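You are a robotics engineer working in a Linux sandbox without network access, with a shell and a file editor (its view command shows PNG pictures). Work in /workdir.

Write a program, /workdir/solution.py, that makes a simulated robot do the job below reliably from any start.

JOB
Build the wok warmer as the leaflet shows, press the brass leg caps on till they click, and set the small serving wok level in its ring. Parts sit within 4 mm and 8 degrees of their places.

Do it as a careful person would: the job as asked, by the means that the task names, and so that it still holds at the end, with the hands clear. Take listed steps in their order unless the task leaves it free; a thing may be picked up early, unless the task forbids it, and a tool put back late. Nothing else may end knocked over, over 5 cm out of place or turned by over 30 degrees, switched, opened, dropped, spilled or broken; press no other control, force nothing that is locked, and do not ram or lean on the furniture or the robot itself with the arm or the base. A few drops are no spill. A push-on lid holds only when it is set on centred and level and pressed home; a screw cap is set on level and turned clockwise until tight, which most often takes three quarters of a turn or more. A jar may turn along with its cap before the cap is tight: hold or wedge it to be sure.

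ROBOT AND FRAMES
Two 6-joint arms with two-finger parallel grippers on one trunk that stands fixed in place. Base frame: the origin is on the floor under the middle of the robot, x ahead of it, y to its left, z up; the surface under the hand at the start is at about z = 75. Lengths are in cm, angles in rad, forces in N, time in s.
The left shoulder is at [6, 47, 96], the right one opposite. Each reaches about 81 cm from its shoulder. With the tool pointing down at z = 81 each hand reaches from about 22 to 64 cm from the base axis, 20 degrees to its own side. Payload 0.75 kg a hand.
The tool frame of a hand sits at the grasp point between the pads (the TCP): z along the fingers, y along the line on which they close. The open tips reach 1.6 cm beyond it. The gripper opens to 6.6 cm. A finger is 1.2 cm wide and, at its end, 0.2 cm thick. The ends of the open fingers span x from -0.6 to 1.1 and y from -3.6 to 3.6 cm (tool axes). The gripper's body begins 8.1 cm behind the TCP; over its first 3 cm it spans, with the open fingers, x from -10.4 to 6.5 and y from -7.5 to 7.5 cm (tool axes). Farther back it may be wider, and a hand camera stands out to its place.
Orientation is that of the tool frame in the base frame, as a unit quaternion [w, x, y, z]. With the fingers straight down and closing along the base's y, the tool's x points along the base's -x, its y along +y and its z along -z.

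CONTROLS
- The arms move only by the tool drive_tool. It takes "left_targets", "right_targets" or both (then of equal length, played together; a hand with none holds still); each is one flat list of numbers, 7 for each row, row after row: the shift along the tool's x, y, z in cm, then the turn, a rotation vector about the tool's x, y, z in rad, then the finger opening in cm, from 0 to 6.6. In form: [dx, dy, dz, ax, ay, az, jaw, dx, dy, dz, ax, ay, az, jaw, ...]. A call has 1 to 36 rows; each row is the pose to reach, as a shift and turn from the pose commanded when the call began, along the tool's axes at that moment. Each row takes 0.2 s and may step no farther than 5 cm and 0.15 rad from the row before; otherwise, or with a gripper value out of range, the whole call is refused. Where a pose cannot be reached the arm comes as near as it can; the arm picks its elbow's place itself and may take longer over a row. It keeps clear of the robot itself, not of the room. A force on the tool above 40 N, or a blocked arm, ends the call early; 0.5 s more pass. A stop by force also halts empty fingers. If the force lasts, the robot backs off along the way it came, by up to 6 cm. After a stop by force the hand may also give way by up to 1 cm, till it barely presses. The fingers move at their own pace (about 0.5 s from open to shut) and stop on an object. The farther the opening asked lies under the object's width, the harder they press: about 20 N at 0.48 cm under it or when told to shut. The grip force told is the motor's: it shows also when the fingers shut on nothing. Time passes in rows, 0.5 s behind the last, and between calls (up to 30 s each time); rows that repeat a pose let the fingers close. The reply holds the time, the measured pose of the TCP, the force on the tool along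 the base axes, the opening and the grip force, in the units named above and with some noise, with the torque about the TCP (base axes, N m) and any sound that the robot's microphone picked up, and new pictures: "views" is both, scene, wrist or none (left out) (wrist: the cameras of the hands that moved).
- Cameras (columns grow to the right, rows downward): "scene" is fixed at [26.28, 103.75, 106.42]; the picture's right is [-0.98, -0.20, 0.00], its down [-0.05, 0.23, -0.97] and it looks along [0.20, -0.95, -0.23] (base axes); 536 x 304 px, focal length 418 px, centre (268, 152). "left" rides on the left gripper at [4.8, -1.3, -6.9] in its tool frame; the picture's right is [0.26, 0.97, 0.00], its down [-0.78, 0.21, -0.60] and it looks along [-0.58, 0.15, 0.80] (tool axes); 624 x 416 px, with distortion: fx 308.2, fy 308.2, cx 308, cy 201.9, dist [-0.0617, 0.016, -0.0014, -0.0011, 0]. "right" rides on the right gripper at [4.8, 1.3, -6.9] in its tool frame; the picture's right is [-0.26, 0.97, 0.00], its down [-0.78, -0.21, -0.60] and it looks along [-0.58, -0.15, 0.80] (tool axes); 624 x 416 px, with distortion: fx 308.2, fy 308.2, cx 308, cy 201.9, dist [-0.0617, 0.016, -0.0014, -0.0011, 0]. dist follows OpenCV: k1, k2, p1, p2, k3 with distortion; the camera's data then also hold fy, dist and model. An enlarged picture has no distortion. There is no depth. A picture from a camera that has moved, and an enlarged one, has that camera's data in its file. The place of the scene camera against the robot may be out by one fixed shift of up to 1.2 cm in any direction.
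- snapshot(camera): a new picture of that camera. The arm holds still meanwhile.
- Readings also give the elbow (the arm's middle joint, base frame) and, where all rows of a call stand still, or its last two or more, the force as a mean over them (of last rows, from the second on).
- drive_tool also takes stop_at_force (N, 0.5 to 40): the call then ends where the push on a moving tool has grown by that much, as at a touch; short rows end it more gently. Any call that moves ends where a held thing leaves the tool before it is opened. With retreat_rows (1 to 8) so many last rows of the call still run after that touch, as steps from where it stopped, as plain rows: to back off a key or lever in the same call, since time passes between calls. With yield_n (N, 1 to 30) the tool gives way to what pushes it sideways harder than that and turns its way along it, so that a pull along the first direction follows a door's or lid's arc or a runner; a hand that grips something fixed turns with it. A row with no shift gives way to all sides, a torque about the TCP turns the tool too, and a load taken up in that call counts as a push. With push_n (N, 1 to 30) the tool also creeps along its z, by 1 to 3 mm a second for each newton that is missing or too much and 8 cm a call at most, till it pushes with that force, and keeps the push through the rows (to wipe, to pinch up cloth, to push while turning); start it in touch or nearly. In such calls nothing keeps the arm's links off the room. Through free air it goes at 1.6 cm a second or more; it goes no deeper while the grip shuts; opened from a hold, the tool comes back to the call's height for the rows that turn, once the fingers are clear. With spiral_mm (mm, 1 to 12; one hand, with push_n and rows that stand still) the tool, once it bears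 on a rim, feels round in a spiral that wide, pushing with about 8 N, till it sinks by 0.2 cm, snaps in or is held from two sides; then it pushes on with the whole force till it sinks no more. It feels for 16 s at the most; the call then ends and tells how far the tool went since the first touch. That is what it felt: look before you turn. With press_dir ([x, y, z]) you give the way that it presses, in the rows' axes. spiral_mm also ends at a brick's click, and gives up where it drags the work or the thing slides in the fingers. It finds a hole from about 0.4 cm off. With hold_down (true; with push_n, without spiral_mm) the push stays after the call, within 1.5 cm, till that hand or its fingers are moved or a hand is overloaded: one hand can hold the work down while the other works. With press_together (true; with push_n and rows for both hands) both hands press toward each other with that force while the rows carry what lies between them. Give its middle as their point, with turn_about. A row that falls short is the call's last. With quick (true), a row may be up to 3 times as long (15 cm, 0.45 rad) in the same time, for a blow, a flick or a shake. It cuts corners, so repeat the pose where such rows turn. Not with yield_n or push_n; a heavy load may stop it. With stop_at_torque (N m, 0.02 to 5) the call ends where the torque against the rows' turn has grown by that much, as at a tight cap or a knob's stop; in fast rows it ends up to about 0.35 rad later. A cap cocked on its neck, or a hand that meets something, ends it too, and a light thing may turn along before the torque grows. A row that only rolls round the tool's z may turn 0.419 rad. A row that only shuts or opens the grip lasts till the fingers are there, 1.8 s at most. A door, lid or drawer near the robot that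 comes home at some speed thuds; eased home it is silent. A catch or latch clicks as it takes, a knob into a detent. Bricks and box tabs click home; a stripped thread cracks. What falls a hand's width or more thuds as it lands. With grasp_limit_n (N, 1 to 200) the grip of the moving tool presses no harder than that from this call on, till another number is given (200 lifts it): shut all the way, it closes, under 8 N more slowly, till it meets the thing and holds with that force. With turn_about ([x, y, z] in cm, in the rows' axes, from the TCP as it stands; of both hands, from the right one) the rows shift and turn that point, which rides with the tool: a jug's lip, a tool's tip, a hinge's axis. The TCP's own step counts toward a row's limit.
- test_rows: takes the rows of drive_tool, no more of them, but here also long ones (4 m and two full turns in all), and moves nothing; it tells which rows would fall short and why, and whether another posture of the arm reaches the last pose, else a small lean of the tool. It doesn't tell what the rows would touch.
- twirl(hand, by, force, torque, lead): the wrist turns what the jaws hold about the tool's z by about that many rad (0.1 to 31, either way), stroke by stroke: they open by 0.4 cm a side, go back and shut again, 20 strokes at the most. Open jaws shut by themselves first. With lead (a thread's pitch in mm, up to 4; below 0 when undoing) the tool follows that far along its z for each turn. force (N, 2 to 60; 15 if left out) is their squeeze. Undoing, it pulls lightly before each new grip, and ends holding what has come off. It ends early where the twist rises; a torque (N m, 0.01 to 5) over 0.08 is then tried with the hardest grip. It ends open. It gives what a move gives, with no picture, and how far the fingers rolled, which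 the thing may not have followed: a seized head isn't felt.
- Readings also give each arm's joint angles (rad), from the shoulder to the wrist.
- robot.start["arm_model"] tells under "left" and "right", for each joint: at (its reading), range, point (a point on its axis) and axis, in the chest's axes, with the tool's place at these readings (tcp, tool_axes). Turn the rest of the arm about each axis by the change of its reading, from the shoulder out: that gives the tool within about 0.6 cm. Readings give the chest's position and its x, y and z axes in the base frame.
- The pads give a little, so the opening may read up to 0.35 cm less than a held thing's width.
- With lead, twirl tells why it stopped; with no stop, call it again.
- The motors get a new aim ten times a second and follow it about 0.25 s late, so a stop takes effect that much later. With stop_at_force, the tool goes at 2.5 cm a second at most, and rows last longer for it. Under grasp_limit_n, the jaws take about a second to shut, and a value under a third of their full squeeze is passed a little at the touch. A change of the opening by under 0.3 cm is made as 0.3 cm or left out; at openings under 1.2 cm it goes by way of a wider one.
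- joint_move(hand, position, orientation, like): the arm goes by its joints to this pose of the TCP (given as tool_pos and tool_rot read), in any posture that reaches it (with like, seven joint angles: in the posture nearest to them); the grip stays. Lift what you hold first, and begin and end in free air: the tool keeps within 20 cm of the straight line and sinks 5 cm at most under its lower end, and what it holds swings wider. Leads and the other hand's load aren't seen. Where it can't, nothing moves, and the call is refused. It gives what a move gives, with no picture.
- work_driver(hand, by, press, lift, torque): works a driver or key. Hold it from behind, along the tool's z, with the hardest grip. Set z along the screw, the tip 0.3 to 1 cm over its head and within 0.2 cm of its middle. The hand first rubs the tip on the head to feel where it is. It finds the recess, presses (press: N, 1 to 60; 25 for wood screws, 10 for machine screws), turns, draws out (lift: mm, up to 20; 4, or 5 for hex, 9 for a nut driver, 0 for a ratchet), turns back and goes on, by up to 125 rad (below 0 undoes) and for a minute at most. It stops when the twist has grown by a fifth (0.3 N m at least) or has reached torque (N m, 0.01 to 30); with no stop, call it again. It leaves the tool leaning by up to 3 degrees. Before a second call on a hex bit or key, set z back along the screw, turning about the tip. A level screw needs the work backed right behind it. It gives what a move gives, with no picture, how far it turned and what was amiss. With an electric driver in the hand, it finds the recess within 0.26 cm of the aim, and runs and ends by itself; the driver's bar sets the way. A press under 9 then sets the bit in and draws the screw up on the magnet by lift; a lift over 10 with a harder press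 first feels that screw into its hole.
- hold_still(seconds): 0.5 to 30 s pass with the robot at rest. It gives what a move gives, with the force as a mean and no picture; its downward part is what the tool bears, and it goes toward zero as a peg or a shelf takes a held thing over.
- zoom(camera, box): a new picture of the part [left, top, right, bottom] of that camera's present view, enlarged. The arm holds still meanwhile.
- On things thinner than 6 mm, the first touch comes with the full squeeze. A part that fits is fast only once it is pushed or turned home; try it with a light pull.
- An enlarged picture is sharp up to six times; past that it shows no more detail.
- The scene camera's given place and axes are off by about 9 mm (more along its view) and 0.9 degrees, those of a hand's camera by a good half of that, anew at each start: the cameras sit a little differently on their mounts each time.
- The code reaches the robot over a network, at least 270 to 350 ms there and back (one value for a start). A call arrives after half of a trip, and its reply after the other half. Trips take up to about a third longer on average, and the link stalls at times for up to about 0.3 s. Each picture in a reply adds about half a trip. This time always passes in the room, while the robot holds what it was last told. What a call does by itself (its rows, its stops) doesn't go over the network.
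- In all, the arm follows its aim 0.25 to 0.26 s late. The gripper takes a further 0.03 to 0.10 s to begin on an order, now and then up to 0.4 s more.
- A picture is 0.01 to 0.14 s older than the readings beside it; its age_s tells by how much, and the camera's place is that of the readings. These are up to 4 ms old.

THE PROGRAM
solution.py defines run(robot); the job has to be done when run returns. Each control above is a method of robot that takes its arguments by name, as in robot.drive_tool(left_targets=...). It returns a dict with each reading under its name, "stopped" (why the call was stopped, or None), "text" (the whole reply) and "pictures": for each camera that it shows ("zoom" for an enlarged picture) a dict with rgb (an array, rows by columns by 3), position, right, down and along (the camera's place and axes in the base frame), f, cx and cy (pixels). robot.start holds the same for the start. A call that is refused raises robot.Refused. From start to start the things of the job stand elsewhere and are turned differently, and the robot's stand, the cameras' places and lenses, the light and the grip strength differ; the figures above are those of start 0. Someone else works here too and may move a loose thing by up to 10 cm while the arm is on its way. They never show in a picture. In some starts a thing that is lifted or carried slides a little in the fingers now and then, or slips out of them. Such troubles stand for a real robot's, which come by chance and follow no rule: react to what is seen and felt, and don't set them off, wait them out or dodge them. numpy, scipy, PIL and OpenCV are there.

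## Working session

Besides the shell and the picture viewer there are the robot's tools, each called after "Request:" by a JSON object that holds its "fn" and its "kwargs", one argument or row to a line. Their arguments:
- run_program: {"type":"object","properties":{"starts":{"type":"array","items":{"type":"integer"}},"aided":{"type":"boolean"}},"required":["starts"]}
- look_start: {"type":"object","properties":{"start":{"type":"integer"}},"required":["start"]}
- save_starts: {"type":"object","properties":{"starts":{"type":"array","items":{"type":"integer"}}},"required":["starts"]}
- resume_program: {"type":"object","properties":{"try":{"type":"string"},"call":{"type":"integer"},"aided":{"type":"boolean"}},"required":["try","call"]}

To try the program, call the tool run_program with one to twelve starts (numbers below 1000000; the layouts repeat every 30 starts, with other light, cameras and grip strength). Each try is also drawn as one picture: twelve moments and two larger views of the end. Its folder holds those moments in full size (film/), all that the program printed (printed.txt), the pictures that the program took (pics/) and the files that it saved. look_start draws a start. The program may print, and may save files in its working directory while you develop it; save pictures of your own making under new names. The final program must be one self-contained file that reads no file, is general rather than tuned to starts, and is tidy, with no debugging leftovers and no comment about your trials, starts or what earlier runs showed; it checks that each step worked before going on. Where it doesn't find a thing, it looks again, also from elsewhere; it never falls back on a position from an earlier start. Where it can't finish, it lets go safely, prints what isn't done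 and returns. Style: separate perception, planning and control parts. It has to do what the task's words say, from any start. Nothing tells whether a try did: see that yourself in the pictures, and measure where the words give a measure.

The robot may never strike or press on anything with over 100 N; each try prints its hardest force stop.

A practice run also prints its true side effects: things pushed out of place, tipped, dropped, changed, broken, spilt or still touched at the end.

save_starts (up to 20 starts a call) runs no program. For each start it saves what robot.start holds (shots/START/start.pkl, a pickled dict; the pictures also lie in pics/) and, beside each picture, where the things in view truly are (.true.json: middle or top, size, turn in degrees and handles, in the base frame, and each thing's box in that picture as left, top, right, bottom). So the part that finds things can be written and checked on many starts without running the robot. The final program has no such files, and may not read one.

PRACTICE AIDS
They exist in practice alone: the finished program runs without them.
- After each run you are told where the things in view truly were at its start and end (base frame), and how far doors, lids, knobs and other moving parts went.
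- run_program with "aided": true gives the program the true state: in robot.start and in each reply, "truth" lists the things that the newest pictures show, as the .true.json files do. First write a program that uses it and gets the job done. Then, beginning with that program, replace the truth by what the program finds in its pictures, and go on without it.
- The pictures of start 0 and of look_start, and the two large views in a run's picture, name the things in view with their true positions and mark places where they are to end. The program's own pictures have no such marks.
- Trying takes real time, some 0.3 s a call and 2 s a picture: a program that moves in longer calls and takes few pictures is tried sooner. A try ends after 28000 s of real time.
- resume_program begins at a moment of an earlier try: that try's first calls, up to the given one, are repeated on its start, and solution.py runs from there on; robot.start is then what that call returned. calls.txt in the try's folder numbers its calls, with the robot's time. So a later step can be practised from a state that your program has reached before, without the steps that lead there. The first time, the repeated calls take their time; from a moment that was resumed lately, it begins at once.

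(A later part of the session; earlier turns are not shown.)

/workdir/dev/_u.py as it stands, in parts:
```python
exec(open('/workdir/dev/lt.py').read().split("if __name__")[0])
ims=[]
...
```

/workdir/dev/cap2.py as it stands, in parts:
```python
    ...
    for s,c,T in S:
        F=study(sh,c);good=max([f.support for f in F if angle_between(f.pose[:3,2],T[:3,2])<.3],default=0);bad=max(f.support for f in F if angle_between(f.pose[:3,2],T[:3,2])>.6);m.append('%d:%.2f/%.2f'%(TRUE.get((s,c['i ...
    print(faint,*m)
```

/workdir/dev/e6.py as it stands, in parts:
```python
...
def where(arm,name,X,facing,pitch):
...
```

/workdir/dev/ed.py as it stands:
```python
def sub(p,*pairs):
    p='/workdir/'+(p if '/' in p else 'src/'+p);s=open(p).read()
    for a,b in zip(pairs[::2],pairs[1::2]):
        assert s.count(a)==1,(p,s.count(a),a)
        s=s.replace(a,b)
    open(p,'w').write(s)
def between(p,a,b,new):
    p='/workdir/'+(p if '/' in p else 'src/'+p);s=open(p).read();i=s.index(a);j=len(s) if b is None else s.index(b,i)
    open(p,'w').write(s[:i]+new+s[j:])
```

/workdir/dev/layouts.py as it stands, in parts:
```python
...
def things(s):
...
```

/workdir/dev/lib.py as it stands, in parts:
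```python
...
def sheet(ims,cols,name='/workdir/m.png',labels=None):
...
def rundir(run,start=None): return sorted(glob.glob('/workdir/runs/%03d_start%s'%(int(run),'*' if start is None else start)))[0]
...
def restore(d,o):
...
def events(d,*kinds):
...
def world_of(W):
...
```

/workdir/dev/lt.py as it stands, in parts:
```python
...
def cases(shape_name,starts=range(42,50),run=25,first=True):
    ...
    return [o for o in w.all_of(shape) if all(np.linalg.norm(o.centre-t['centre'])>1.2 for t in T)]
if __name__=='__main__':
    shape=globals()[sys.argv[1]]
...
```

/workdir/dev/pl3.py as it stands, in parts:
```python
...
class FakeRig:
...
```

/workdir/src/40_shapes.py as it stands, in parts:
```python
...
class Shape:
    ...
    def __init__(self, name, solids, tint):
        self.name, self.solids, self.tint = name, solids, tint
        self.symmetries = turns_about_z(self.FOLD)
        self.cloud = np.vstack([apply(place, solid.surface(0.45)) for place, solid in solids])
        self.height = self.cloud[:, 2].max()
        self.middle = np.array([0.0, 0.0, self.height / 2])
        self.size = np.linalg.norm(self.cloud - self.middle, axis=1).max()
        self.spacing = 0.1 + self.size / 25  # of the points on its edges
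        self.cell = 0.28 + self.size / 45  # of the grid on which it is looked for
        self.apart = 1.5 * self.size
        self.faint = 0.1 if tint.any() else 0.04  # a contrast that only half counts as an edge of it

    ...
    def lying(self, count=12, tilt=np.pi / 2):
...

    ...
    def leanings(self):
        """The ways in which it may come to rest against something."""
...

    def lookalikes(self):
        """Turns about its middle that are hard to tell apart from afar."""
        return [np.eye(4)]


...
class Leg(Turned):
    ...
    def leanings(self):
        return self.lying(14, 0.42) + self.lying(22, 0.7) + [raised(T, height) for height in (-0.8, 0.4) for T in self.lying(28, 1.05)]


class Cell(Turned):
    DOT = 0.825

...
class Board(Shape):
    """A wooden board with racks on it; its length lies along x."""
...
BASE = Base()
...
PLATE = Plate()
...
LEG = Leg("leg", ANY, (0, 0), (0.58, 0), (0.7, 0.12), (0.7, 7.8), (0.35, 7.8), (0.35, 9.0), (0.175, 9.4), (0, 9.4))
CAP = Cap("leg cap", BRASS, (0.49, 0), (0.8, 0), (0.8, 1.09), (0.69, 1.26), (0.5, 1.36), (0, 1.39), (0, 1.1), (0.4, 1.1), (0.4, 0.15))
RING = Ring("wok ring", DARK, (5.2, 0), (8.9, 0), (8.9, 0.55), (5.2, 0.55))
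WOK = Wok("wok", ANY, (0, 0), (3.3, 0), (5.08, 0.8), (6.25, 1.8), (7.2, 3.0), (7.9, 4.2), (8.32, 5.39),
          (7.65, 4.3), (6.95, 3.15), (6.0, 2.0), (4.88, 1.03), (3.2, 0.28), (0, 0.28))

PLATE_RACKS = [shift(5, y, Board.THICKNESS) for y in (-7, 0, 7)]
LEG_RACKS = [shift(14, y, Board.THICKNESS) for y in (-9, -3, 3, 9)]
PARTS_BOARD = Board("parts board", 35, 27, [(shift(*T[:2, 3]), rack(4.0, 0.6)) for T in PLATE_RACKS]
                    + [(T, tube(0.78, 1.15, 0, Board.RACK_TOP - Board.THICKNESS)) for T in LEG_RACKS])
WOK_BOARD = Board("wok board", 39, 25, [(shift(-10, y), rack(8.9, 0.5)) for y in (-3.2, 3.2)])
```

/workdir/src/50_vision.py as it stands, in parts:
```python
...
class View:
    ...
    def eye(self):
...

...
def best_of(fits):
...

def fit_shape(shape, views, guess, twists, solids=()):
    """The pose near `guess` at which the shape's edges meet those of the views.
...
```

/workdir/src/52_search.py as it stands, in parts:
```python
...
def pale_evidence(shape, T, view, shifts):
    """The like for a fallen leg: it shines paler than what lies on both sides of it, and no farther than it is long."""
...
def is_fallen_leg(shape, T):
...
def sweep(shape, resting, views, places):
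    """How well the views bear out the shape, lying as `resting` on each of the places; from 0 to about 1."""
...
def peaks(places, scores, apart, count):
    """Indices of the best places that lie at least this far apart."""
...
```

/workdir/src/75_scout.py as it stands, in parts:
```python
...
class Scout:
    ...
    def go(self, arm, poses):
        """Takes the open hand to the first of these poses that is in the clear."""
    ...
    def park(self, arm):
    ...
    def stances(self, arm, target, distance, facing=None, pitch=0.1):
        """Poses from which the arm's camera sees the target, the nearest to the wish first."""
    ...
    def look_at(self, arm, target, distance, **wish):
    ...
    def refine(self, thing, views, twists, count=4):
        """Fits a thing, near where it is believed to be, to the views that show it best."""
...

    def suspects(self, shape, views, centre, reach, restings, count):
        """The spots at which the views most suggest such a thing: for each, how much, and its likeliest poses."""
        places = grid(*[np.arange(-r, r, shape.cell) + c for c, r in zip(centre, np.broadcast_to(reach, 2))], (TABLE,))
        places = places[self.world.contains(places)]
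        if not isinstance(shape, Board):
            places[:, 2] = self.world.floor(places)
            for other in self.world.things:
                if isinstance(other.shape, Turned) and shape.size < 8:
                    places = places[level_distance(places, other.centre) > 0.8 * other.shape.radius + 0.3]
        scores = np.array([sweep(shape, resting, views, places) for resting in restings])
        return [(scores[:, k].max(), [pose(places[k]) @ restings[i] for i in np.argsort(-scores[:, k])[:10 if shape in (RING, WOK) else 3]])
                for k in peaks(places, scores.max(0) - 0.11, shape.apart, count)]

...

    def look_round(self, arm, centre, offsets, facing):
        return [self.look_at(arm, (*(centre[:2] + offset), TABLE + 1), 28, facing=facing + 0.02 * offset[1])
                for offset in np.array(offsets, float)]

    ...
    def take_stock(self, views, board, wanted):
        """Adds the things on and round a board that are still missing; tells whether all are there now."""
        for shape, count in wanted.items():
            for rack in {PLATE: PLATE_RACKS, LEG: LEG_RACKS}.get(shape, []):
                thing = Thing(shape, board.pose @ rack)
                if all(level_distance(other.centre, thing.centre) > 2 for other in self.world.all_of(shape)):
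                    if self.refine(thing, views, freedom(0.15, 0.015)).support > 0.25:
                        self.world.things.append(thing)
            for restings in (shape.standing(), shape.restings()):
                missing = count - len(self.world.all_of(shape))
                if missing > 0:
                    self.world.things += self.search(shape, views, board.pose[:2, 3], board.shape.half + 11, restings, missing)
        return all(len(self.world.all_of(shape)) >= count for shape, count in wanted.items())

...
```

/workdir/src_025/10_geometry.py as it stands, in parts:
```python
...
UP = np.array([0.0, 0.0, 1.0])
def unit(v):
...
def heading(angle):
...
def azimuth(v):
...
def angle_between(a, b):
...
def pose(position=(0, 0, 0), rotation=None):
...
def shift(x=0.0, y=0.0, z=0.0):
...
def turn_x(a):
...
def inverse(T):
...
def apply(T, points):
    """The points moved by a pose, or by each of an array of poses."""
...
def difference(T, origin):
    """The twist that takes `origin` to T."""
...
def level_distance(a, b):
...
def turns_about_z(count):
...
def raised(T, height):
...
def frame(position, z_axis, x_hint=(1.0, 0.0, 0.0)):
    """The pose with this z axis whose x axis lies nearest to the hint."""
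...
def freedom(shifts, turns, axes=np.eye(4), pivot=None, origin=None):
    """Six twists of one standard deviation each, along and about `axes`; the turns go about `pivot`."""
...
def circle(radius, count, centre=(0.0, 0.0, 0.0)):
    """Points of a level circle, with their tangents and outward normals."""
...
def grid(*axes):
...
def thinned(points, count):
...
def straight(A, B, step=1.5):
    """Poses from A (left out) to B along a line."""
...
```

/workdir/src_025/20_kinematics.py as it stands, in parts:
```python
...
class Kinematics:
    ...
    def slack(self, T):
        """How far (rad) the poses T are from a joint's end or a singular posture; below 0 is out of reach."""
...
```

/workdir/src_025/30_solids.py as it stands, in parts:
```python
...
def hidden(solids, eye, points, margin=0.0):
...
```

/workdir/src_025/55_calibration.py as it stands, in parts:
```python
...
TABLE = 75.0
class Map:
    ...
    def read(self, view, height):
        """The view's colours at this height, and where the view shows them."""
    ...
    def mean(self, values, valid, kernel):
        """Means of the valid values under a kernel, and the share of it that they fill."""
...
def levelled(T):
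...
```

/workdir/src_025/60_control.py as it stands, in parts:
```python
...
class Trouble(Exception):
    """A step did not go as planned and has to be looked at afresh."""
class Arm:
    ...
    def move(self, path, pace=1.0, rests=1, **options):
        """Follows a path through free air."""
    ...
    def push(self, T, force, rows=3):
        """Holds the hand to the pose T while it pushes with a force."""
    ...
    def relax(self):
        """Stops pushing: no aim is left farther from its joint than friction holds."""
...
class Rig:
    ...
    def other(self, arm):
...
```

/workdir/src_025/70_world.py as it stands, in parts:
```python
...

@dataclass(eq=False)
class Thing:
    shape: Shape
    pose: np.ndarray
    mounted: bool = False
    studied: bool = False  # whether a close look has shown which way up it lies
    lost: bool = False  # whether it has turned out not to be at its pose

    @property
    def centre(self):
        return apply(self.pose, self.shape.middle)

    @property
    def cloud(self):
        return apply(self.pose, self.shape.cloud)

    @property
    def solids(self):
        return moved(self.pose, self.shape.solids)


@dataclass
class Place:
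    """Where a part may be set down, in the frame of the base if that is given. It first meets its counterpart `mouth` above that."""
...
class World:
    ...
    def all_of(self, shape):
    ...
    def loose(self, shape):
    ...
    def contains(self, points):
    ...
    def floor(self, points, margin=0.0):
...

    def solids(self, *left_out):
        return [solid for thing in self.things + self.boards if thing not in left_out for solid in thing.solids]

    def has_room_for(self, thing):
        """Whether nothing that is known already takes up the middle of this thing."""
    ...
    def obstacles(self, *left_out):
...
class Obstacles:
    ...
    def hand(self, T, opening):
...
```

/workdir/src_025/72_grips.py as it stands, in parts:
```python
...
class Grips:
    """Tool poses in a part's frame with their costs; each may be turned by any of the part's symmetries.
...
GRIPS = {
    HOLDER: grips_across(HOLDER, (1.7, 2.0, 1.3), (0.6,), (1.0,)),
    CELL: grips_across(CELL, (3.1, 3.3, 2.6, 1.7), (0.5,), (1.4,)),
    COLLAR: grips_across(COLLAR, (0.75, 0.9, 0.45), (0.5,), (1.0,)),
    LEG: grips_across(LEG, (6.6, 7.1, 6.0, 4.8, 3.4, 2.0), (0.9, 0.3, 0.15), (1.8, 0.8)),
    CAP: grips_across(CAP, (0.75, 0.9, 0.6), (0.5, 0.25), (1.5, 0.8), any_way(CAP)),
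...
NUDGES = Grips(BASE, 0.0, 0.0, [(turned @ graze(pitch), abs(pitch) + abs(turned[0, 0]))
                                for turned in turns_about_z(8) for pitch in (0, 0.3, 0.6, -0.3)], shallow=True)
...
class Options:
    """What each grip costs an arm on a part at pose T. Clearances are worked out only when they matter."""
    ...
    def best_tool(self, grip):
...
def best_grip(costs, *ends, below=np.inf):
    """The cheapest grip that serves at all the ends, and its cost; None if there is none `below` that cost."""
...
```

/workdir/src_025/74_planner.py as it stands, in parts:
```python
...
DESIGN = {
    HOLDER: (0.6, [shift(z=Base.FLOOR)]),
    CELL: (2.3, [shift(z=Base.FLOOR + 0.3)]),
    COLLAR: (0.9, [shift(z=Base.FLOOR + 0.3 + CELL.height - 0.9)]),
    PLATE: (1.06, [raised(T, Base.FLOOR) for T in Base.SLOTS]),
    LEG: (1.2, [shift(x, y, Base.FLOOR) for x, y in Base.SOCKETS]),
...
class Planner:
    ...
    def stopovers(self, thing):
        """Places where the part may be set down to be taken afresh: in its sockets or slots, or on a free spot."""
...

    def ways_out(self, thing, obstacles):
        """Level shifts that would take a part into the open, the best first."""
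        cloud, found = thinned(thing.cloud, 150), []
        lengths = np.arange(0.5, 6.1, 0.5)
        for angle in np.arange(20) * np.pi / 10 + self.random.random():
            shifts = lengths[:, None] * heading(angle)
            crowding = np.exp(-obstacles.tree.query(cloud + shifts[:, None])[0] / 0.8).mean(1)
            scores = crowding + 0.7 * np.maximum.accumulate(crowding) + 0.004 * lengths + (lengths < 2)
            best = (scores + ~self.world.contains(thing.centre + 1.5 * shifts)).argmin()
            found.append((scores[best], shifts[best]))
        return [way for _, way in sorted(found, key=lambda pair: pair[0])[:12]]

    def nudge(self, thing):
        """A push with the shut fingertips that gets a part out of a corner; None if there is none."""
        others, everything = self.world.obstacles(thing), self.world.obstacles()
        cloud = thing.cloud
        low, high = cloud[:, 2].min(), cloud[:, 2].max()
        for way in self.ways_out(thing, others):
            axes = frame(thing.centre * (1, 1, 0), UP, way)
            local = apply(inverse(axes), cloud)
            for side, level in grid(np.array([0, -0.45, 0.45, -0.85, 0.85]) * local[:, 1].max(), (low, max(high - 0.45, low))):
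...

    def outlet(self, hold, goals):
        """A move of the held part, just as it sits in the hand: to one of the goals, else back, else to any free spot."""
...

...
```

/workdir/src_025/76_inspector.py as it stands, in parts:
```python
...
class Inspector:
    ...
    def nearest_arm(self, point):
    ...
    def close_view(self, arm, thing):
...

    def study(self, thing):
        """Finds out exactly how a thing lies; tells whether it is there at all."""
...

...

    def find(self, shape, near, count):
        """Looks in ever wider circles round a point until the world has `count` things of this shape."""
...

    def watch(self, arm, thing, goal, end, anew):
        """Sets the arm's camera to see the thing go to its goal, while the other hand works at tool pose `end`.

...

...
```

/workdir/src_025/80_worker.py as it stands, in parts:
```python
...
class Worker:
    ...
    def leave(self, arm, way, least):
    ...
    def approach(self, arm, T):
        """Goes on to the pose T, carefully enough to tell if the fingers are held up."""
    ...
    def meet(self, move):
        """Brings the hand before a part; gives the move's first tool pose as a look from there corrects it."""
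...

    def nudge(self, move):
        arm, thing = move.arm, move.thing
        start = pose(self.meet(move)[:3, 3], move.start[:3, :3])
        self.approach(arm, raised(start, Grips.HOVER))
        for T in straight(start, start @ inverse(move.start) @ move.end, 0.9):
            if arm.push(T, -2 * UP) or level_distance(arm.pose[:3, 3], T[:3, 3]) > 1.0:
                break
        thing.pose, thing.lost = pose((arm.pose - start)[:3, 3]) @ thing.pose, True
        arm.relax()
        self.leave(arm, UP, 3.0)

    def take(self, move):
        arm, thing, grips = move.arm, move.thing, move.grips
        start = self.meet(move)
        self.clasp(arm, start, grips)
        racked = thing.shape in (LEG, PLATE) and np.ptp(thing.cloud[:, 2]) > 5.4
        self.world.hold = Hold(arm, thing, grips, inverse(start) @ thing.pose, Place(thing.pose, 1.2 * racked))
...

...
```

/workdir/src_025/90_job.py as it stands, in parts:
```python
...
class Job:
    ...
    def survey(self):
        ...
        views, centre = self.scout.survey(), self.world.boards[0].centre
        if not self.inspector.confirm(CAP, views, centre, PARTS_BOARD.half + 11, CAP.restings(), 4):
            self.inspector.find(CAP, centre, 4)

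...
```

```bash
cd /workdir/dev; cat > _e.py <<'E'
from ed import *
between('75_scout.py','    def suspects(self','    def look_round(','''    def suspects(self, shape, views, centre, reach, restings, count, ghosts):
        """The spots at which the views most suggest such a thing: for each, how much, and its likeliest poses."""
        places = grid(*[np.arange(-r, r, shape.cell) + c for c, r in zip(centre, np.broadcast_to(reach, 2))], (TABLE,))
        places = places[self.world.contains(places)]
        if not isinstance(shape, Board):
            places[:, 2] = self.world.floor(places)
            taken = [(other.centre, 0.8 * other.shape.radius + 0.3) for other in self.world.things
                     if isinstance(other.shape, Turned) and not (other.mounted and shape in (RING, WOK))]
            for point, radius in taken + [(ghost, 1.5) for ghost in ghosts]:
                places = places[level_distance(places, point) > radius]
        scores = np.array([sweep(shape, resting, views, places) for resting in restings])
        kept = 10 if shape in (RING, WOK) else 3
        return [(scores[:, k].max(), [pose(places[k]) @ restings[i] for i in np.argsort(-scores[:, k])[:kept]])
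                for k in peaks(places, scores.max(0) - 0.11, 1.5 * shape.size, count)]

    def search(self, shape, views, centre, reach, restings, count=1, ghosts=()):
        """Up to `count` things of this shape, not known yet, that the views show within `reach` of the centre.

        `ghosts` are points at which something else has been mistaken for one.
        """
        tilt = 0.003 if isinstance(shape, Board) else min(0.12, 0.4 / shape.size)
        twists, found = freedom((0.4, 0.4, 0.25), (tilt, tilt, 0.1)), []
        for score, poses in self.suspects(shape, views, centre, reach, restings, count + 2, ghosts):
            fit = best_of([self.refine(Thing(shape, T), views, twists) for T in poses])
            if fit.support > 0.3 and self.world.has_room_for(Thing(shape, fit.pose)):
                found.append((fit.support * score, Thing(shape, fit.pose)))
        return [thing for _, thing in sorted(found, key=lambda pair: -pair[0])[:count]]

    def berthed(self, shape, views):
        """Things of this shape, not known yet, that sit in a rack or in their place on the base, if aslant."""
        world, found = self.world, []
        slants = [np.eye(4)] + [turned @ shift(z=0.6) @ turn_x(0.22) @ shift(z=-0.55) @ inverse(turned) for turned in turns_about_z(8)]
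        for T in [world.boards[0].pose @ rack for rack in RACKS.get(shape, [])] + [world.base.pose @ T for T in DESIGN[shape][1]]:
            if all(level_distance(other.centre, T[:3, 3]) > 2 for other in world.all_of(shape)):
                fit = best_of([self.refine(Thing(shape, T @ slant), views, freedom(0.2, 0.05)) for slant in slants])
                if fit.support > 0.5 and fit.seen > 0.3:
                    found.append(Thing(shape, fit.pose))
        return found

    def follow_boards(self, views):
        """Moves a board, with all that lies on it, if the views show that it has been pushed."""
        for board in self.world.boards:
            fit = self.refine(board, views, freedom((0.8, 0.8, 0.1), (0.003, 0.003, 0.03)))
            change = levelled(fit.pose) @ inverse(board.pose)
            if fit.support > 0.6 and fit.seen > 0.3 and level_distance(apply(change, board.cloud), board.cloud).max() > 0.7:
                for thing in [board] + self.world.things:
                    if not thing.mounted and (np.abs(apply(inverse(board.pose), thing.centre)[:2]) < board.shape.half).all():
                        thing.pose = change @ thing.pose

''')
sub('75_scout.py','for rack in {PLATE: PLATE_RACKS, LEG: LEG_RACKS}.get(shape, []):','for rack in RACKS.get(shape, []):')
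sub('40_shapes.py','''        self.apart = 1.5 * self.size
''','')
sub('40_shapes.py','''PLATE_RACKS = [shift(5, y, Board.THICKNESS) for y in (-7, 0, 7)]
LEG_RACKS = [shift(14, y, Board.THICKNESS) for y in (-9, -3, 3, 9)]
''','''RACKS = {PLATE: [shift(5, y, Board.THICKNESS) for y in (-7, 0, 7)], LEG: [shift(14, y, Board.THICKNESS) for y in (-9, -3, 3, 9)]}
''','for T in PLATE_RACKS]','for T in RACKS[PLATE]]','for T in LEG_RACKS]','for T in RACKS[LEG]]')
sub('40_shapes.py','''for T in self.lying(28, 1.05)]
''','''for T in self.lying(28, 1.05)]

    def lookalikes(self):
        return super().lookalikes() + [shift(z=-1.6) @ turn_x(np.pi), shift(z=-1.3), shift(z=1.3)]
''')
sub('40_shapes.py','"""Turns about its middle that are hard to tell apart from afar."""','"""Moves about its middle that are hard to tell apart from afar."""')
between('76_inspector.py','    def study(self','    def watch(self','''    def look_closely(self, thing):
        """Views of a thing from near by: from two sides, unless it is so small that it must lie on the floor."""
        shape, arm, solids = thing.shape, self.nearest_arm(thing.centre), self.world.solids(thing)
        points, radial, views = thinned(thing.cloud, 40), azimuth(thing.centre - arm.chain.shoulder), []
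        self.scout.park(self.rig.other(arm))
        for facing, pitch in ((0.0, 0.1),) if shape is CAP else ((0.0, 0.35), (0.5, -0.2)):
            self.scout.go(arm, (T for most in (0.1, 0.35, 1.0)
                                for T in self.scout.stances(arm, thing.centre, 16 + 1.5 * shape.size, radial + facing, pitch)
                                if hidden(solids, (T @ arm.chain.mount)[:3, 3], points).mean() <= most))
            views.append(self.close_view(arm, thing))
        return views

    def study(self, thing):
        """Finds out exactly how a thing lies; tells whether it is there at all."""
        shape, views, solids = thing.shape, self.look_closely(thing), self.world.solids(thing)
        guesses = [thing.pose @ pose(shape.middle) @ turned @ pose(-shape.middle) for turned in shape.lookalikes()]
        for _ in range(2):
            twists = [freedom(0.17 + 0.06 * shape.size, max(0.15 / shape.size ** 0.5, 0.08), pivot=apply(T, shape.middle), origin=T[:3, 3])
                      for T in guesses]
            fit = best_of([fit_shape(shape, views, T, ways, solids) for T, ways in zip(guesses, twists)])
            guesses = [fit.pose]
        cloud = apply(fit.pose, shape.cloud)
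        sunk = (self.world.floor(cloud, -0.4) - cloud[:, 2]).max()
        thing.pose, thing.studied = raised(fit.pose, np.clip(sunk, 0, 0.5)), True
        if is_fallen_leg(shape, fit.pose) and max(pale_evidence(shape, fit.pose, view, np.zeros((1, 3)))[0] for view in views) < 0.3:
            return False
        return fit.support > {CAP: 0.6, LEG: 0.53}.get(shape, 0.42) and self.world.has_room_for(thing)

    def confirm(self, things, count, ghosts):
        """Adds those of the things that a close look bears out, until the world has `count` of their shape; the others are ghosts."""
        for thing in things:
            if len(self.world.all_of(thing.shape)) < count:
                self.world.things.append(thing)
                spot = thing.centre
                if not self.study(thing):
                    self.world.things.remove(thing)
                    ghosts.append(spot)

    def find(self, shape, near, count, views=()):
        """Looks in ever wider circles round a point until the world has `count` things of this shape."""
        world, scout, views, ghosts = self.world, self.scout, list(views), []
        for reach, offsets in ((14, [(-7, -6), (-7, 6), (6, -6), (6, 6)]), (32, grid((-16, 0, 16), (-20, 0, 20))),
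                               (70, grid((-12, 10), (-56, -38, 38, 56)))):
            spots = np.clip(near[:2] + np.array(offsets), (world.front + 4, world.right + 6), (world.back - 6, world.left - 6))
            for spot in sorted(np.unique(spots, axis=0), key=lambda spot: spot[1]):
                arm = self.nearest_arm(spot)
                scout.park(self.rig.other(arm))
                views.append(scout.look_at(arm, (*spot, TABLE + 1), 28))
            scout.follow_boards(views)
            self.confirm(scout.berthed(shape, views), count, ghosts)
            for within, restings in ((reach, shape.restings()), (14, shape.leanings())):
                missing = count - len(world.all_of(shape))
                if missing > 0:
                    self.confirm(scout.search(shape, views, near[:2], within, restings, missing + 2, ghosts), count, ghosts)
            if len(world.all_of(shape)) >= count:
                return
        raise Trouble(f"a {shape.name} is nowhere to be seen")

''')
sub('76_inspector.py','''    def find(self, shape, near, count, views=()):''','''    def find(self, shape, near, count):''','self.scout, list(views), []','self.scout, [], []')
sub('90_job.py','''        if not self.inspector.confirm(CAP, views, centre, PARTS_BOARD.half + 11, CAP.restings(), 4):
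            self.inspector.find(CAP, centre, 4)''','''        self.inspector.confirm(self.scout.search(CAP, views, centre[:2], PARTS_BOARD.half + 11, CAP.restings(), 6), 4, [])
        if len(self.world.all_of(CAP)) < 4:
            self.inspector.find(CAP, centre, 4)''')
E
python _e.py; cat > _t.py <<'E'
exec(open('/workdir/dev/lt.py').read().split("if __name__")[0])
class S(Scout):
    def __init__(s,w): s.world=w
for name in('LEG','PLATE'):
  for s,n,d,e in cases(name,(42,46,47,48)):
    w=world_of(e['world']);V=restore(d,e['views']);sc=S(w);b=w.boards[0]
    f=sc.refine(b,V,freedom((0.8, 0.8, 0.1), (0.003, 0.003, 0.03)))
    tb=[t for t in e['truth'] if 'board' in t['name'] and np.linalg.norm(np.subtract(t['centre'],b.centre))<8]
    print(s,n,'%.2f/%.2f'%(f.support,f.seen),difference(f.pose,b.pose)[[0,1,5]].round(2),np.subtract(tb[0]['centre'],b.centre)[:2].round(1) if tb else '',end=' | ')
E
python _t.py
```

```text
42 670 0.79/0.39 [-0.02  0.2  -0.  ]  | 42 698 0.86/0.85 [-0.02  0.14 -0.  ]  | 42 837 0.87/0.41 [-0.02  0.08 -0.  ]  | 42 880 0.87/0.42 [-0.02  0.08 -0.  ]  | 42 935 0.89/0.53 [-0.01  0.1  -0.  ]  | 42 957 0.88/0.42 [-0.04  0.09 -0.  ]  | 42 982 0.87/0.72 [ 0.13  0.1  -0.  ]  | 42 995 0.88/0.76 [ 0.06  0.11 -0.  ]  | 46 747 0.37/0.40 [-0.49  0.01  0.11] [-0.1 -3.2] | 46 771 0.27/0.45 [-0.81 -0.06  0.1 ] [-0.3 -3.9] | 46 846 0.36/0.36 [-0.04 -0.12  0.1 ] [ 0.3 -3.7] | 46 871 0.27/0.47 [0.11 0.51 0.08] [ 0.5 -4.5] | 46 896 0.31/0.47 [-0.01 -0.13  0.08] [ 0.3 -4.9] | 46 968 0.42/0.42 [0.04 0.12 0.08] [ 0.3 -4.9] | 46 994 0.31/0.47 [-1.78  0.18  0.09] [-1.3 -5.7] | 46 1026 0.08/0.52 [-0.85  0.27 -0.01] [-1.4 -6.7] | 46 1068 0.07/0.45 [-0.37  0.09 -0.01] [-1.4 -6.7] | 46 1081 0.10/0.44 [-0.47 -0.67 -0.  ] [-1.4 -6.7] | 46 1094 0.10/0.43 [-0.35 -0.45 -0.02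] [-1.4 -6.7] | 46 1139 0.06/0.53 [-0.41 -0.47 -0.01] [-1.4 -6.8] | 47 851 0.91/0.37 [-0.04 -0.03  0.  ]  | 47 865 0.83/0.43 [-0.03 -0.01  0.  ]  | 47 882 0.90/0.44 [-0.08  0.01  0.  ]  | 47 896 0.88/0.73 [-0.06  0.01  0.  ]  | 47 911 0.81/0.72 [-0.06  0.01  0.  ]  | 47 943 0.88/0.52 [-0.06  0.03  0.  ]  | 47 997 0.89/0.52 [-0.08  0.05  0.  ] [-0.9  0.4] | 47 1023 0.84/0.80 [-0.07  0.02  0.  ] [-0.9  0.4] | 47 1043 0.82/0.57 [-0.1   0.04  0.  ] [-0.9  0.4] | 47 1058 0.85/0.67 [ 0.1  -0.24  0.  ] [-0.9  0.4] | 47 1075 0.83/0.70 [ 0.   -0.19  0.  ] [-0.9  0.4] | 48 713 0.90/0.57 [ 0.06  0.22 -0.  ] [0.8 0.4] | 48 781 0.89/0.54 [ 0.13  0.21 -0.  ]  | 42 300 0.76/0.47 [-0.15  0.01  0.  ]  | 42 446 0.82/0.58 [-0.1   0.02  0.  ]  | 42 514 0.77/0.47 [-0.05  0.15 -0.  ]  | 42 543 0.82/0.43 [-0.02  0.12 -0.  ]  | 42 570 0.87/0.49 [-0.03  0.12 -0.  ]  | 42 595 0.82/0.46 [ 0.    0.14 -0.  ]  | 42 625 0.83/0.47 [0.01 0.16 0.  ]  | 46 321 0.77/0.47 [-0.38 -0.01 -0.  ]  | 46 410 0.84/0.40 [-0.41  0.06 -0.  ] [-0.1 -0.1] | 46 439 0.76/0.56 [-0.43 -0.02 -0.  ] [-0.2 -0.1] | 46 450 0.83/0.57 [-0.39  0.01  0.  ] [-0.2 -0.1] | 46 611 0.88/0.38 [-0.42 -0.9   0.03] [-0.1  0.2] | 46 639 0.82/0.63 [-0.34 -1.02  0.04] [-0.1 -1. ] | 46 667 0.28/0.42 [-0.43  0.03  0.06] [-0.1 -2. ] | 46 693 0.11/0.62 [ 1.07 -0.52  0.01] [-0.1 -2. ] | 46 720 0.09/0.46 [-0.38 -0.38  0.01] [-0.1 -3.2] | 47 322 0.78/0.47 [-0.1   0.01  0.  ]  | 47 432 0.94/0.45 [-0.12  0.01 -0.  ]  | 47 467 0.87/0.49 [-0.11 -0.03  0.  ] [-1.   0.4] | 47 522 0.90/0.42 [-0.09 -0.02  0.  ] [-1.   0.4] | 47 546 0.84/0.42 [-0.07 -0.04  0.  ] [-1.   0.4] | 47 573 0.90/0.57 [-0.12 -0.06  0.  ] [-1.   0.4] | 47 599 0.90/0.42 [-0.1  -0.07  0.  ] [-1.   0.4] | 47 622 0.90/0.42 [-0.12 -0.07  0.  ] [-1.   0.4] | 47 651 0.88/0.77 [-0.09 -0.09  0.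  ] [-1.   0.4] | 47 678 0.89/0.79 [-0.02  0.02  0.  ] [-0.9  0.5] | 48 431 0.81/0.53 [-0.04 -0.01  0.  ] [0.7 0.2] | 48 500 0.77/0.48 [-0.05  0.02 -0.  ]  | 48 527 0.80/0.48 [-0.    0.05  0.  ] [0.7 0.2] | 48 549 0.63/0.57 [0.01 0.05 0.  ] [0.7 0.2] | 48 577 0.76/0.53 [-0.01  0.05 -0.  ] [0.7 0.3] | 
```

```bash
cd /workdir/dev; sed -i 's/for thing in \[board\] + self.world.things:/for thing in self.world.things + [board]:/' ../src/75_scout.py; cat > np.py <<'E'
exec(open('/workdir/dev/pl3.py').read().split("if __name__")[0])
def noplans(s,run=25):
    d=rundir(run,s);st=events(d,'start')[0][2]['reply']
    for k,n,e in events(d,'noplan'):
        w=world_of(e['world']);t=w.things[e['index']];pl=Planner(FakeRig(st),w)
        mouth=DESIGN[t.shape][0]
        yield n,w,t,pl,Place(e['goal'],mouth,w.base)
def draw(w,t=None,size=500,centre=None,half=22):
    im=np.full((size,size,3),60,np.uint8);c=(t.centre if centre is None else centre)[:2];k=size/2/half
    for o in w.boards+w.things:
        C=o.cloud;col=(255,60,60) if o is t else (200,170,110) if o in w.boards else {PLATE:(40,200,120),BASE:(130,130,130)}.get(o.shape,(230,230,230))
        for p in C: cv2.circle(im,(int(size/2-(p[1]-c[1])*k),int(size/2-(p[0]-c[0])*k)),1,col,-1)
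    return im
if __name__=='__main__':
  ims=[];L=[]
  for s in(42,46,47,48):
    for n,w,t,pl,goal in noplans(s):
        if t.shape is not PLATE: continue
        ob=w.obstacles(t)
        g=[['%.0f'%best_grip(G.costs,Options(a,G,t.pose,ob,G.opening))[1] for a in pl.rig.arms] for G in GRIPS[PLATE]]
        print(s,n,t.centre.round(1),'tilt %.0f'%np.degrees(angle_between(t.pose[:3,1]*np.sign(t.pose[2,1]),UP)),'mounted',sum(p.mounted for p in w.all_of(PLATE)),g,len(pl.stopovers(t)))
        ims.append(draw(w,t,300));L.append('%d/%d'%(s,n))
  sheet(ims,5,labels=L)
E
python np.py
```

```text
42 516 [49.  -6.  76.2] tilt 23 mounted 2 [['inf', 'inf'], ['inf', 'inf'], ['inf', 'inf']] 39
42 546 [49.6 -4.4 75.3] tilt 2 mounted 2 [['inf', 'inf'], ['inf', 'inf'], ['inf', 'inf']] 39
42 573 [49.6 -4.4 75.3] tilt 2 mounted 2 [['inf', 'inf'], ['inf', 'inf'], ['inf', 'inf']] 39
42 598 [51.  -4.2 75.2] tilt 1 mounted 2 [['inf', 'inf'], ['inf', 'inf'], ['inf', 'inf']] 39
42 628 [51.  -4.2 75.2] tilt 1 mounted 2 [['inf', 'inf'], ['inf', 'inf'], ['inf', 'inf']] 39
46 323 [ 53.7 -11.   76.9] tilt 17 mounted 0 [['inf', 'inf'], ['inf', 'inf'], ['inf', 'inf']] 45
46 385 [ 53.7 -11.   76.9] tilt 17 mounted 1 [['inf', 'inf'], ['inf', 'inf'], ['inf', 'inf']] 42
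46 412 [ 53.7 -11.   76.9] tilt 17 mounted 1 [['inf', 'inf'], ['inf', 'inf'], ['inf', 'inf']] 42
46 412 [41.9 -4.3 76.3] tilt 23 mounted 1 [['inf', 'inf'], ['inf', 'inf'], ['inf', 'inf']] 42
46 455 [41.8 -4.4 76.3] tilt 22 mounted 1 [['inf', 'inf'], ['inf', 'inf'], ['inf', 'inf']] 42
46 531 [41.8 -4.4 76.3] tilt 22 mounted 1 [['inf', 'inf'], ['inf', 'inf'], ['inf', 'inf']] 39
46 589 [41.8 -4.4 76.3] tilt 22 mounted 2 [['inf', 'inf'], ['inf', 'inf'], ['inf', 'inf']] 39
46 613 [41.5 -5.5 76.3] tilt 12 mounted 2 [['inf', 'inf'], ['inf', 'inf'], ['inf', 'inf']] 39
46 641 [39.8 -5.6 76.3] tilt 12 mounted 2 [['inf', 'inf'], ['inf', 'inf'], ['inf', 'inf']] 39
46 669 [39.5 -6.7 76.1] tilt 10 mounted 2 [['inf', 'inf'], ['inf', 'inf'], ['inf', 'inf']] 39
46 695 [38.6 -8.3 75.4] tilt 2 mounted 2 [['inf', 'inf'], ['inf', 'inf'], ['inf', 'inf']] 39
46 722 [38.6 -8.3 75.4] tilt 2 mounted 2 [['inf', 'inf'], ['inf', 'inf'], ['inf', 'inf']] 39
47 456 [ 56.7 -18.9  77. ] tilt 13 mounted 1 [['inf', 'inf'], ['inf', 'inf'], ['inf', 'inf']] 42
47 498 [ 56.7 -18.9  77. ] tilt 13 mounted 1 [['inf', 'inf'], ['inf', 'inf'], ['inf', 'inf']] 42
47 524 [ 56.7 -19.1  77. ] tilt 14 mounted 1 [['inf', 'inf'], ['inf', 'inf'], ['inf', 'inf']] 42
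47 548 [ 56.5 -19.   76.9] tilt 13 mounted 1 [['inf', 'inf'], ['inf', 'inf'], ['inf', 'inf']] 42
47 575 [ 56.5 -19.2  76.9] tilt 13 mounted 2 [['inf', 'inf'], ['inf', 'inf'], ['inf', 'inf']] 42
47 601 [ 57.3 -20.8  77.1] tilt 1 mounted 2 [['inf', 'inf'], ['inf', 'inf'], ['inf', 'inf']] 42
47 624 [ 50.4 -24.8  76.8] tilt 13 mounted 2 [['inf', 'inf'], ['inf', 'inf'], ['inf', 'inf']] 42
48 434 [54.7 -5.2 76.1] tilt 1 mounted 1 [['inf', 'inf'], ['inf', 'inf'], ['inf', 'inf']] 42
48 471 [54.7 -5.2 76.1] tilt 1 mounted 2 [['inf', 'inf'], ['inf', 'inf'], ['inf', 'inf']] 39
48 529 [54.7 -6.1 76.5] tilt 10 mounted 2 [['inf', 'inf'], ['inf', 'inf'], ['inf', 'inf']] 39
48 552 [54.7 -6.1 76.5] tilt 10 mounted 2 [['inf', 'inf'], ['inf', 'inf'], ['inf', 'inf']] 39
```

View /workdir/m.png

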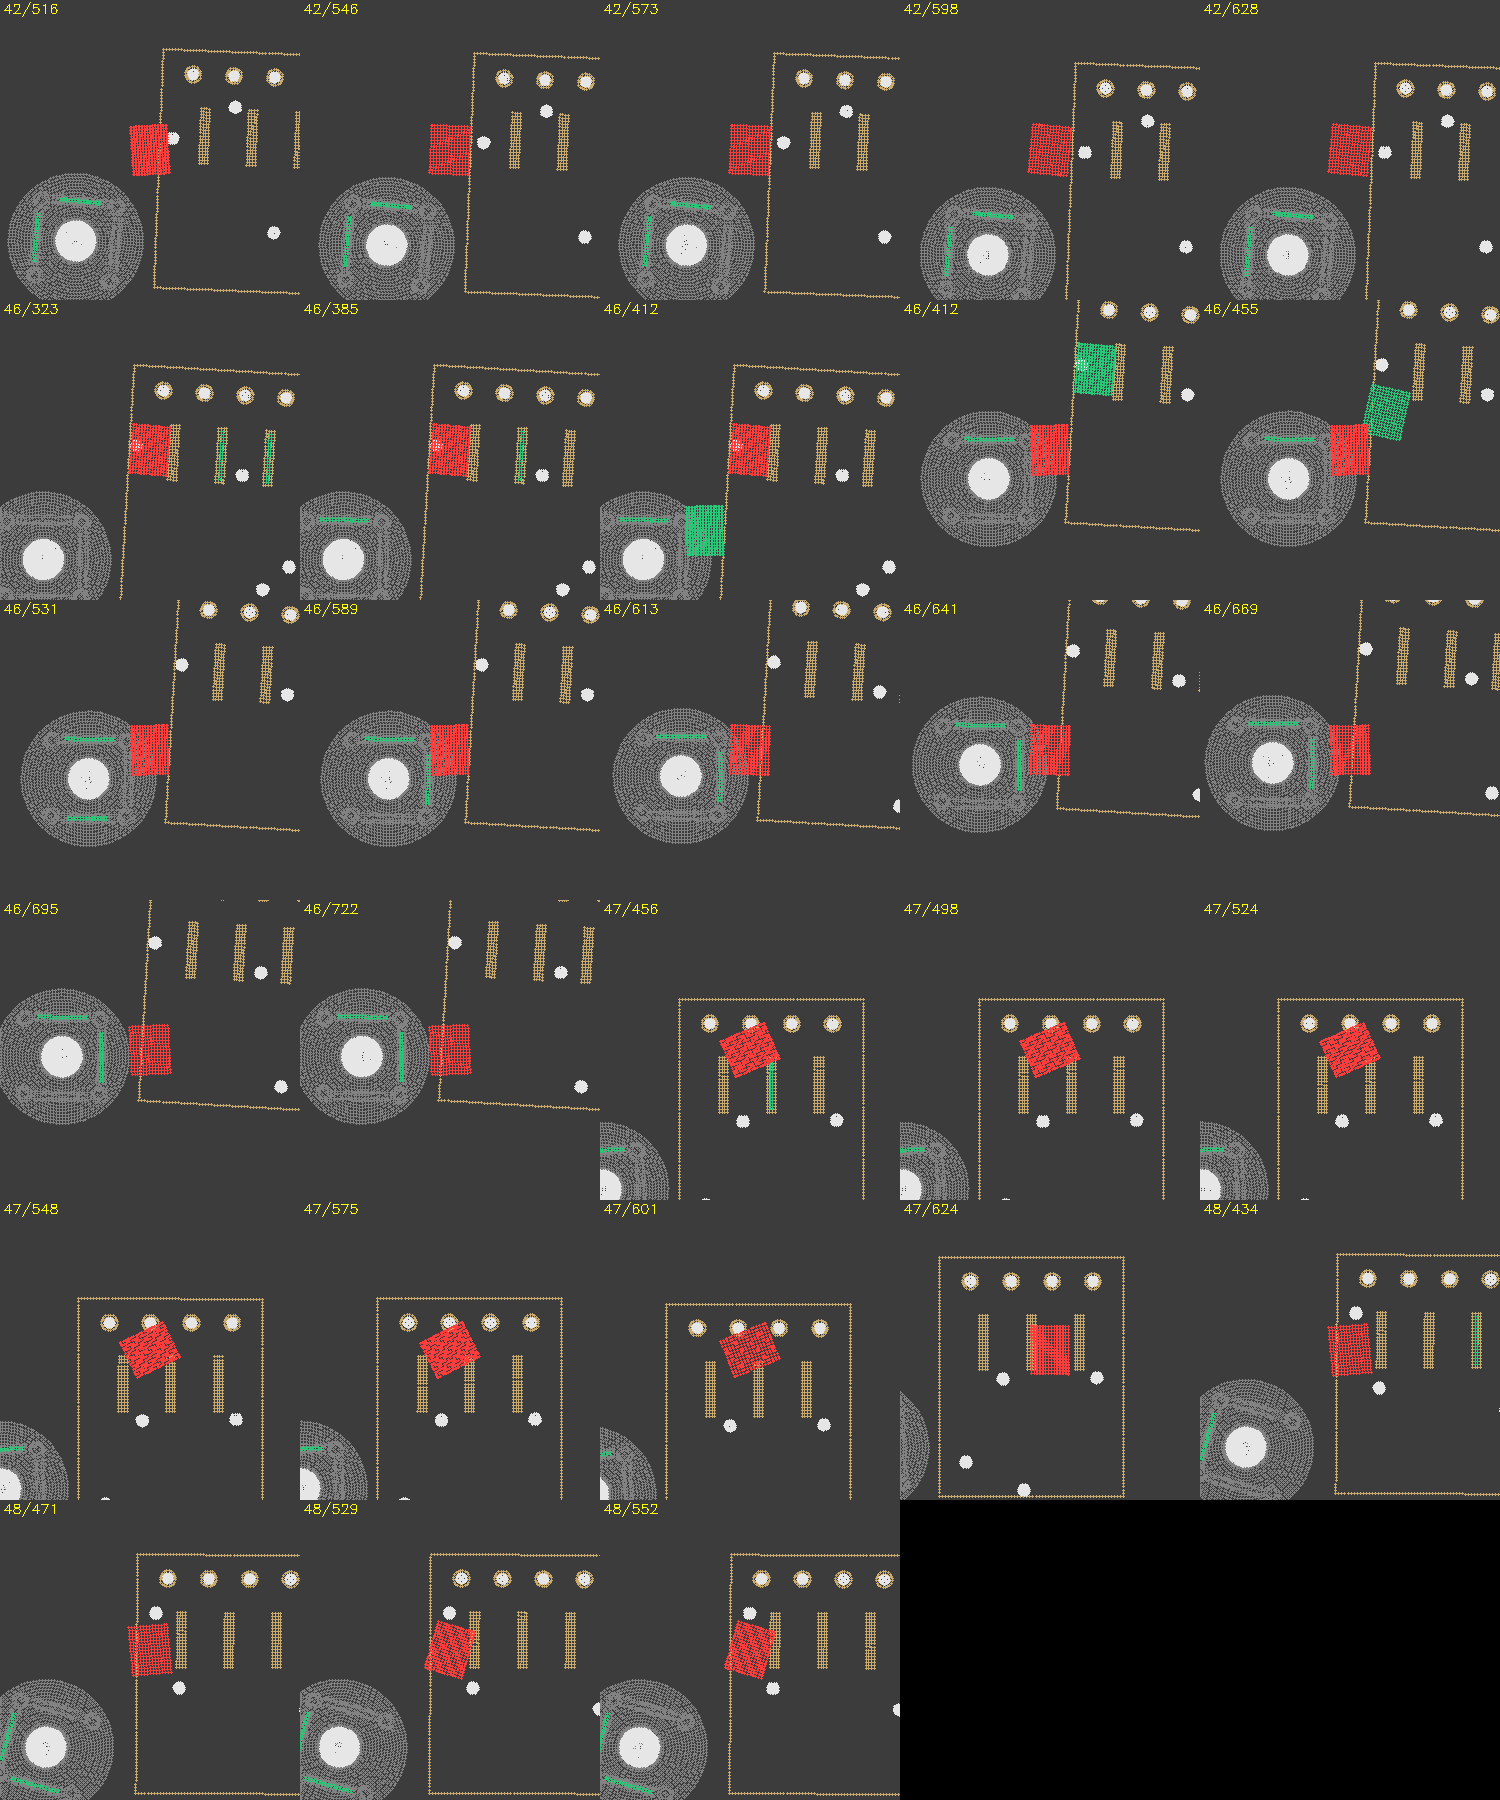

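```bash
cd /workdir/dev; cat > _e.py <<'E'
from ed import *
between('74_planner.py','    def ways_out(self','    def outlet(self','''    def ways_out(self, thing):
        """Level shifts that would take a part into the open without its having to climb, the best first."""
        world, cloud, lengths = self.world, thinned(thing.cloud, 300), np.arange(0, 12.1, 0.5)
        heights, fixed = (world.terrain(thing.centre, 23, thing, *loose) for loose in ((), world.loose(CAP)))
        around = grid(*[np.arange(-8, 8.1, 0.5) + c for c in thing.centre[:2]], (0,))
        gaps = cKDTree(cloud[:, :2]).query(around[:, :2])[0]
        around, weights = around[gaps < 3], np.exp(-gaps[gaps < 3] / 1.2)
        found = []
        for angle in (np.arange(36) + self.random.random()) * np.pi / 18:
            shifts = lengths[:, None, None] * heading(angle)
            under = fixed(cloud + shifts)
            highest = np.minimum.accumulate(np.quantile(under, 0.95, axis=1))[:, None]
            rubbing = (under > np.minimum(cloud[:, 2], highest) + 0.45).mean(1)
            free = np.logical_and.accumulate((rubbing < np.minimum.accumulate(rubbing) + 0.02)
                                             & world.contains(thing.centre + 1.5 * shifts[:, 0]))
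            level = np.quantile(under, 0.3, axis=1)[:, None]
            crowding = (heights(around + shifts) > level + 0.3) @ weights / weights.sum()
            scores = np.where(free & (lengths > 1.6), crowding + 0.1 * crowding.cumsum() / len(lengths) + 0.002 * lengths, np.inf)
            if np.isfinite(scores.min()):
                found.append((scores.min(), shifts[scores.argmin(), 0]))
        return [way for _, way in sorted(found, key=lambda pair: pair[0])[:12]]

    def touches(self, thing, way):
        """Points from which fingertips can shift a part along a way, each with the gap to it: on top of a flat one, else behind it."""
        axes = frame(thing.centre * (1, 1, 0), UP, way)
        local = apply(inverse(axes), thing.cloud)
        low, high = local[:, 2].min(), local[:, 2].max()
        if thing.shape is PLATE and high - low < 3.5:
            for ahead in (0.6, 0.0, 1.5, -1.2):
                yield axes @ shift(ahead, 0, local[level_distance(local, (ahead, 0)) < 0.6, 2].max()), 0.0
        for side, level in grid(np.array([0, -0.45, 0.45, -0.85, 0.85]) * local[:, 1].max(), (low, max(high - 0.45, low))):
            met = local[(np.abs(local[:, 1] - side) < 0.6) & (local[:, 2] > level)]
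            if len(met):
                yield axes @ shift(met[:, 0].min() - 0.9, side, level), 0.9

    def nudge(self, thing):
        """A stroke of the shut fingertips that gets a part out of a corner; None if there is none."""
        others, everything = self.world.obstacles(thing), self.world.obstacles()
        for way in self.ways_out(thing):
            for touch, gap in self.touches(thing, way):
                for arm in sorted(self.rig.arms, key=lambda arm: level_distance(thing.centre, arm.chain.shoulder)):
                    options = Options(arm, NUDGES, touch, everything if gap else others, 0.0)
                    grip, _ = best_grip(NUDGES.costs, options)
                    if grip is not None:
                        start = options.best_tool(grip)
                        path = straight(start, pose(way + gap * unit(way)) @ start, 0.5)
                        clear = [arm.chain.slack(T) > 0.02 and others.hand(raised(T, Grips.HOVER), 0.0) > 0.05 for T in path]
                        count = np.logical_and.accumulate(clear).sum()
                        if count > 0.6 * len(path):
                            return Nudge(arm, thing, NUDGES, start, path[count - 1], on_top=not gap)
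        return None

''')
sub('74_planner.py','''@dataclass
class Transfer:
    """One arm meets a part at tool pose `start` and leaves it at tool pose `end`; it carries it to a place, or else pushes it."""

    arm: Arm
    thing: Thing
    grips: Grips
    start: np.ndarray
    end: np.ndarray
    place: Place
    cost: float
''','''@dataclass
class Move:
    """One arm meets a part at tool pose `start` and leaves it at tool pose `end`."""

    arm: Arm
    thing: Thing
    grips: Grips
    start: np.ndarray
    end: np.ndarray


@dataclass
class Transfer(Move):
    place: Place
    cost: float


@dataclass
class Nudge(Move):
    on_top: bool  # whether the fingertips press on the part to take it along
''')
sub('70_world.py','''    def solids(self, *left_out):''','''    def terrain(self, centre, reach, *left_out):
        """A function that tells the height of what lies at points within reach of the centre."""
        cell, corner = 0.25, centre[:2] - reach
        count = int(2 * reach / cell)

        def cells(points):
            return tuple(np.moveaxis(np.clip(np.round((points[..., :2] - corner) / cell), 0, count - 1).astype(int), -1, 0))

        floor = self.floor(grid(*[c + cell * np.arange(count) for c in corner], (0,))).reshape(count, count)
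        points, tops = self.obstacles(*left_out).points, np.zeros((count, count))
        np.maximum.at(tops, cells(points), points[:, 2])
        heights = np.maximum(floor, cv2.morphologyEx(tops, cv2.MORPH_CLOSE, np.ones((3, 3))))
        return lambda points: heights[cells(points)]

    def solids(self, *left_out):''')
between('80_worker.py','    def nudge(self','    def take(self','''    def nudge(self, move):
        """Strokes a part along, the fingertips following what they rest on up and down; they give up where it sticks."""
        arm, thing = move.arm, move.thing
        start = pose(self.meet(move)[:3, 3], move.start[:3, :3])
        force = -(5 if move.on_top else 2) * UP
        self.approach(arm, raised(start, 0.4 if move.on_top else Grips.HOVER))
        for T in [start, start, *straight(start, start @ inverse(move.start) @ move.end, 0.9)]:
            if move.on_top:
                T = raised(T, arm.pose[2, 3] - T[2, 3] - 0.1)
            if arm.push(T, force) or level_distance(arm.pose[:3, 3], T[:3, 3]) > 1.0:
                break
        thing.pose, thing.lost = pose((arm.pose - start)[:3, 3]) @ thing.pose, True
        arm.relax()
        self.leave(arm, UP, 3.0)

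''')
E
python _e.py; cat > _t.py <<'E'
exec(open('/workdir/dev/np.py').read().split("if __name__")[0])
ims=[];L=[]
for s in(42,46,47,48):
    for n,w,t,pl,goal in noplans(s):
        if t.shape is not PLATE or (s,n) not in((42,516),(42,546),(46,323),(46,455),(46,589),(46,695),(47,456),(47,498),(47,601),(47,624),(48,434),(48,529)): continue
        t0=time.time();m=pl.nudge(t);im=draw(w,t,300)
        if m:
            f=lambda T:tuple((150-(apply(T,[.35,0,1.63])-t.centre)[[1,0]]*300/44).astype(int))
            cv2.arrowedLine(im,f(m.start),f(m.end),(255,255,0) if m.on_top else (0,255,255),2)
        ims.append(im);L.append('%d/%d %s %.0fs'%(s,n,m and m.arm.side,time.time()-t0))
sheet(ims,4,labels=L)
E
python _t.py
```

```text
Traceback (most recent call last):
  File "/workdir/dev/_t.py", line 1, in <module>
    exec(open('/workdir/dev/np.py').read().split("if __name__")[0])
    ~~~~^^^^^^^^^^^^^^^^^^^^^^^^^^^^^^^^^^^^^^^^^^^^^^^^^^^^^^^^^^^
  File "<string>", line 1
    exec(open('/workdir/dev/pl3.py').read().split("
                                                  ^
SyntaxError: unterminated string literal (detected at line 1)
```

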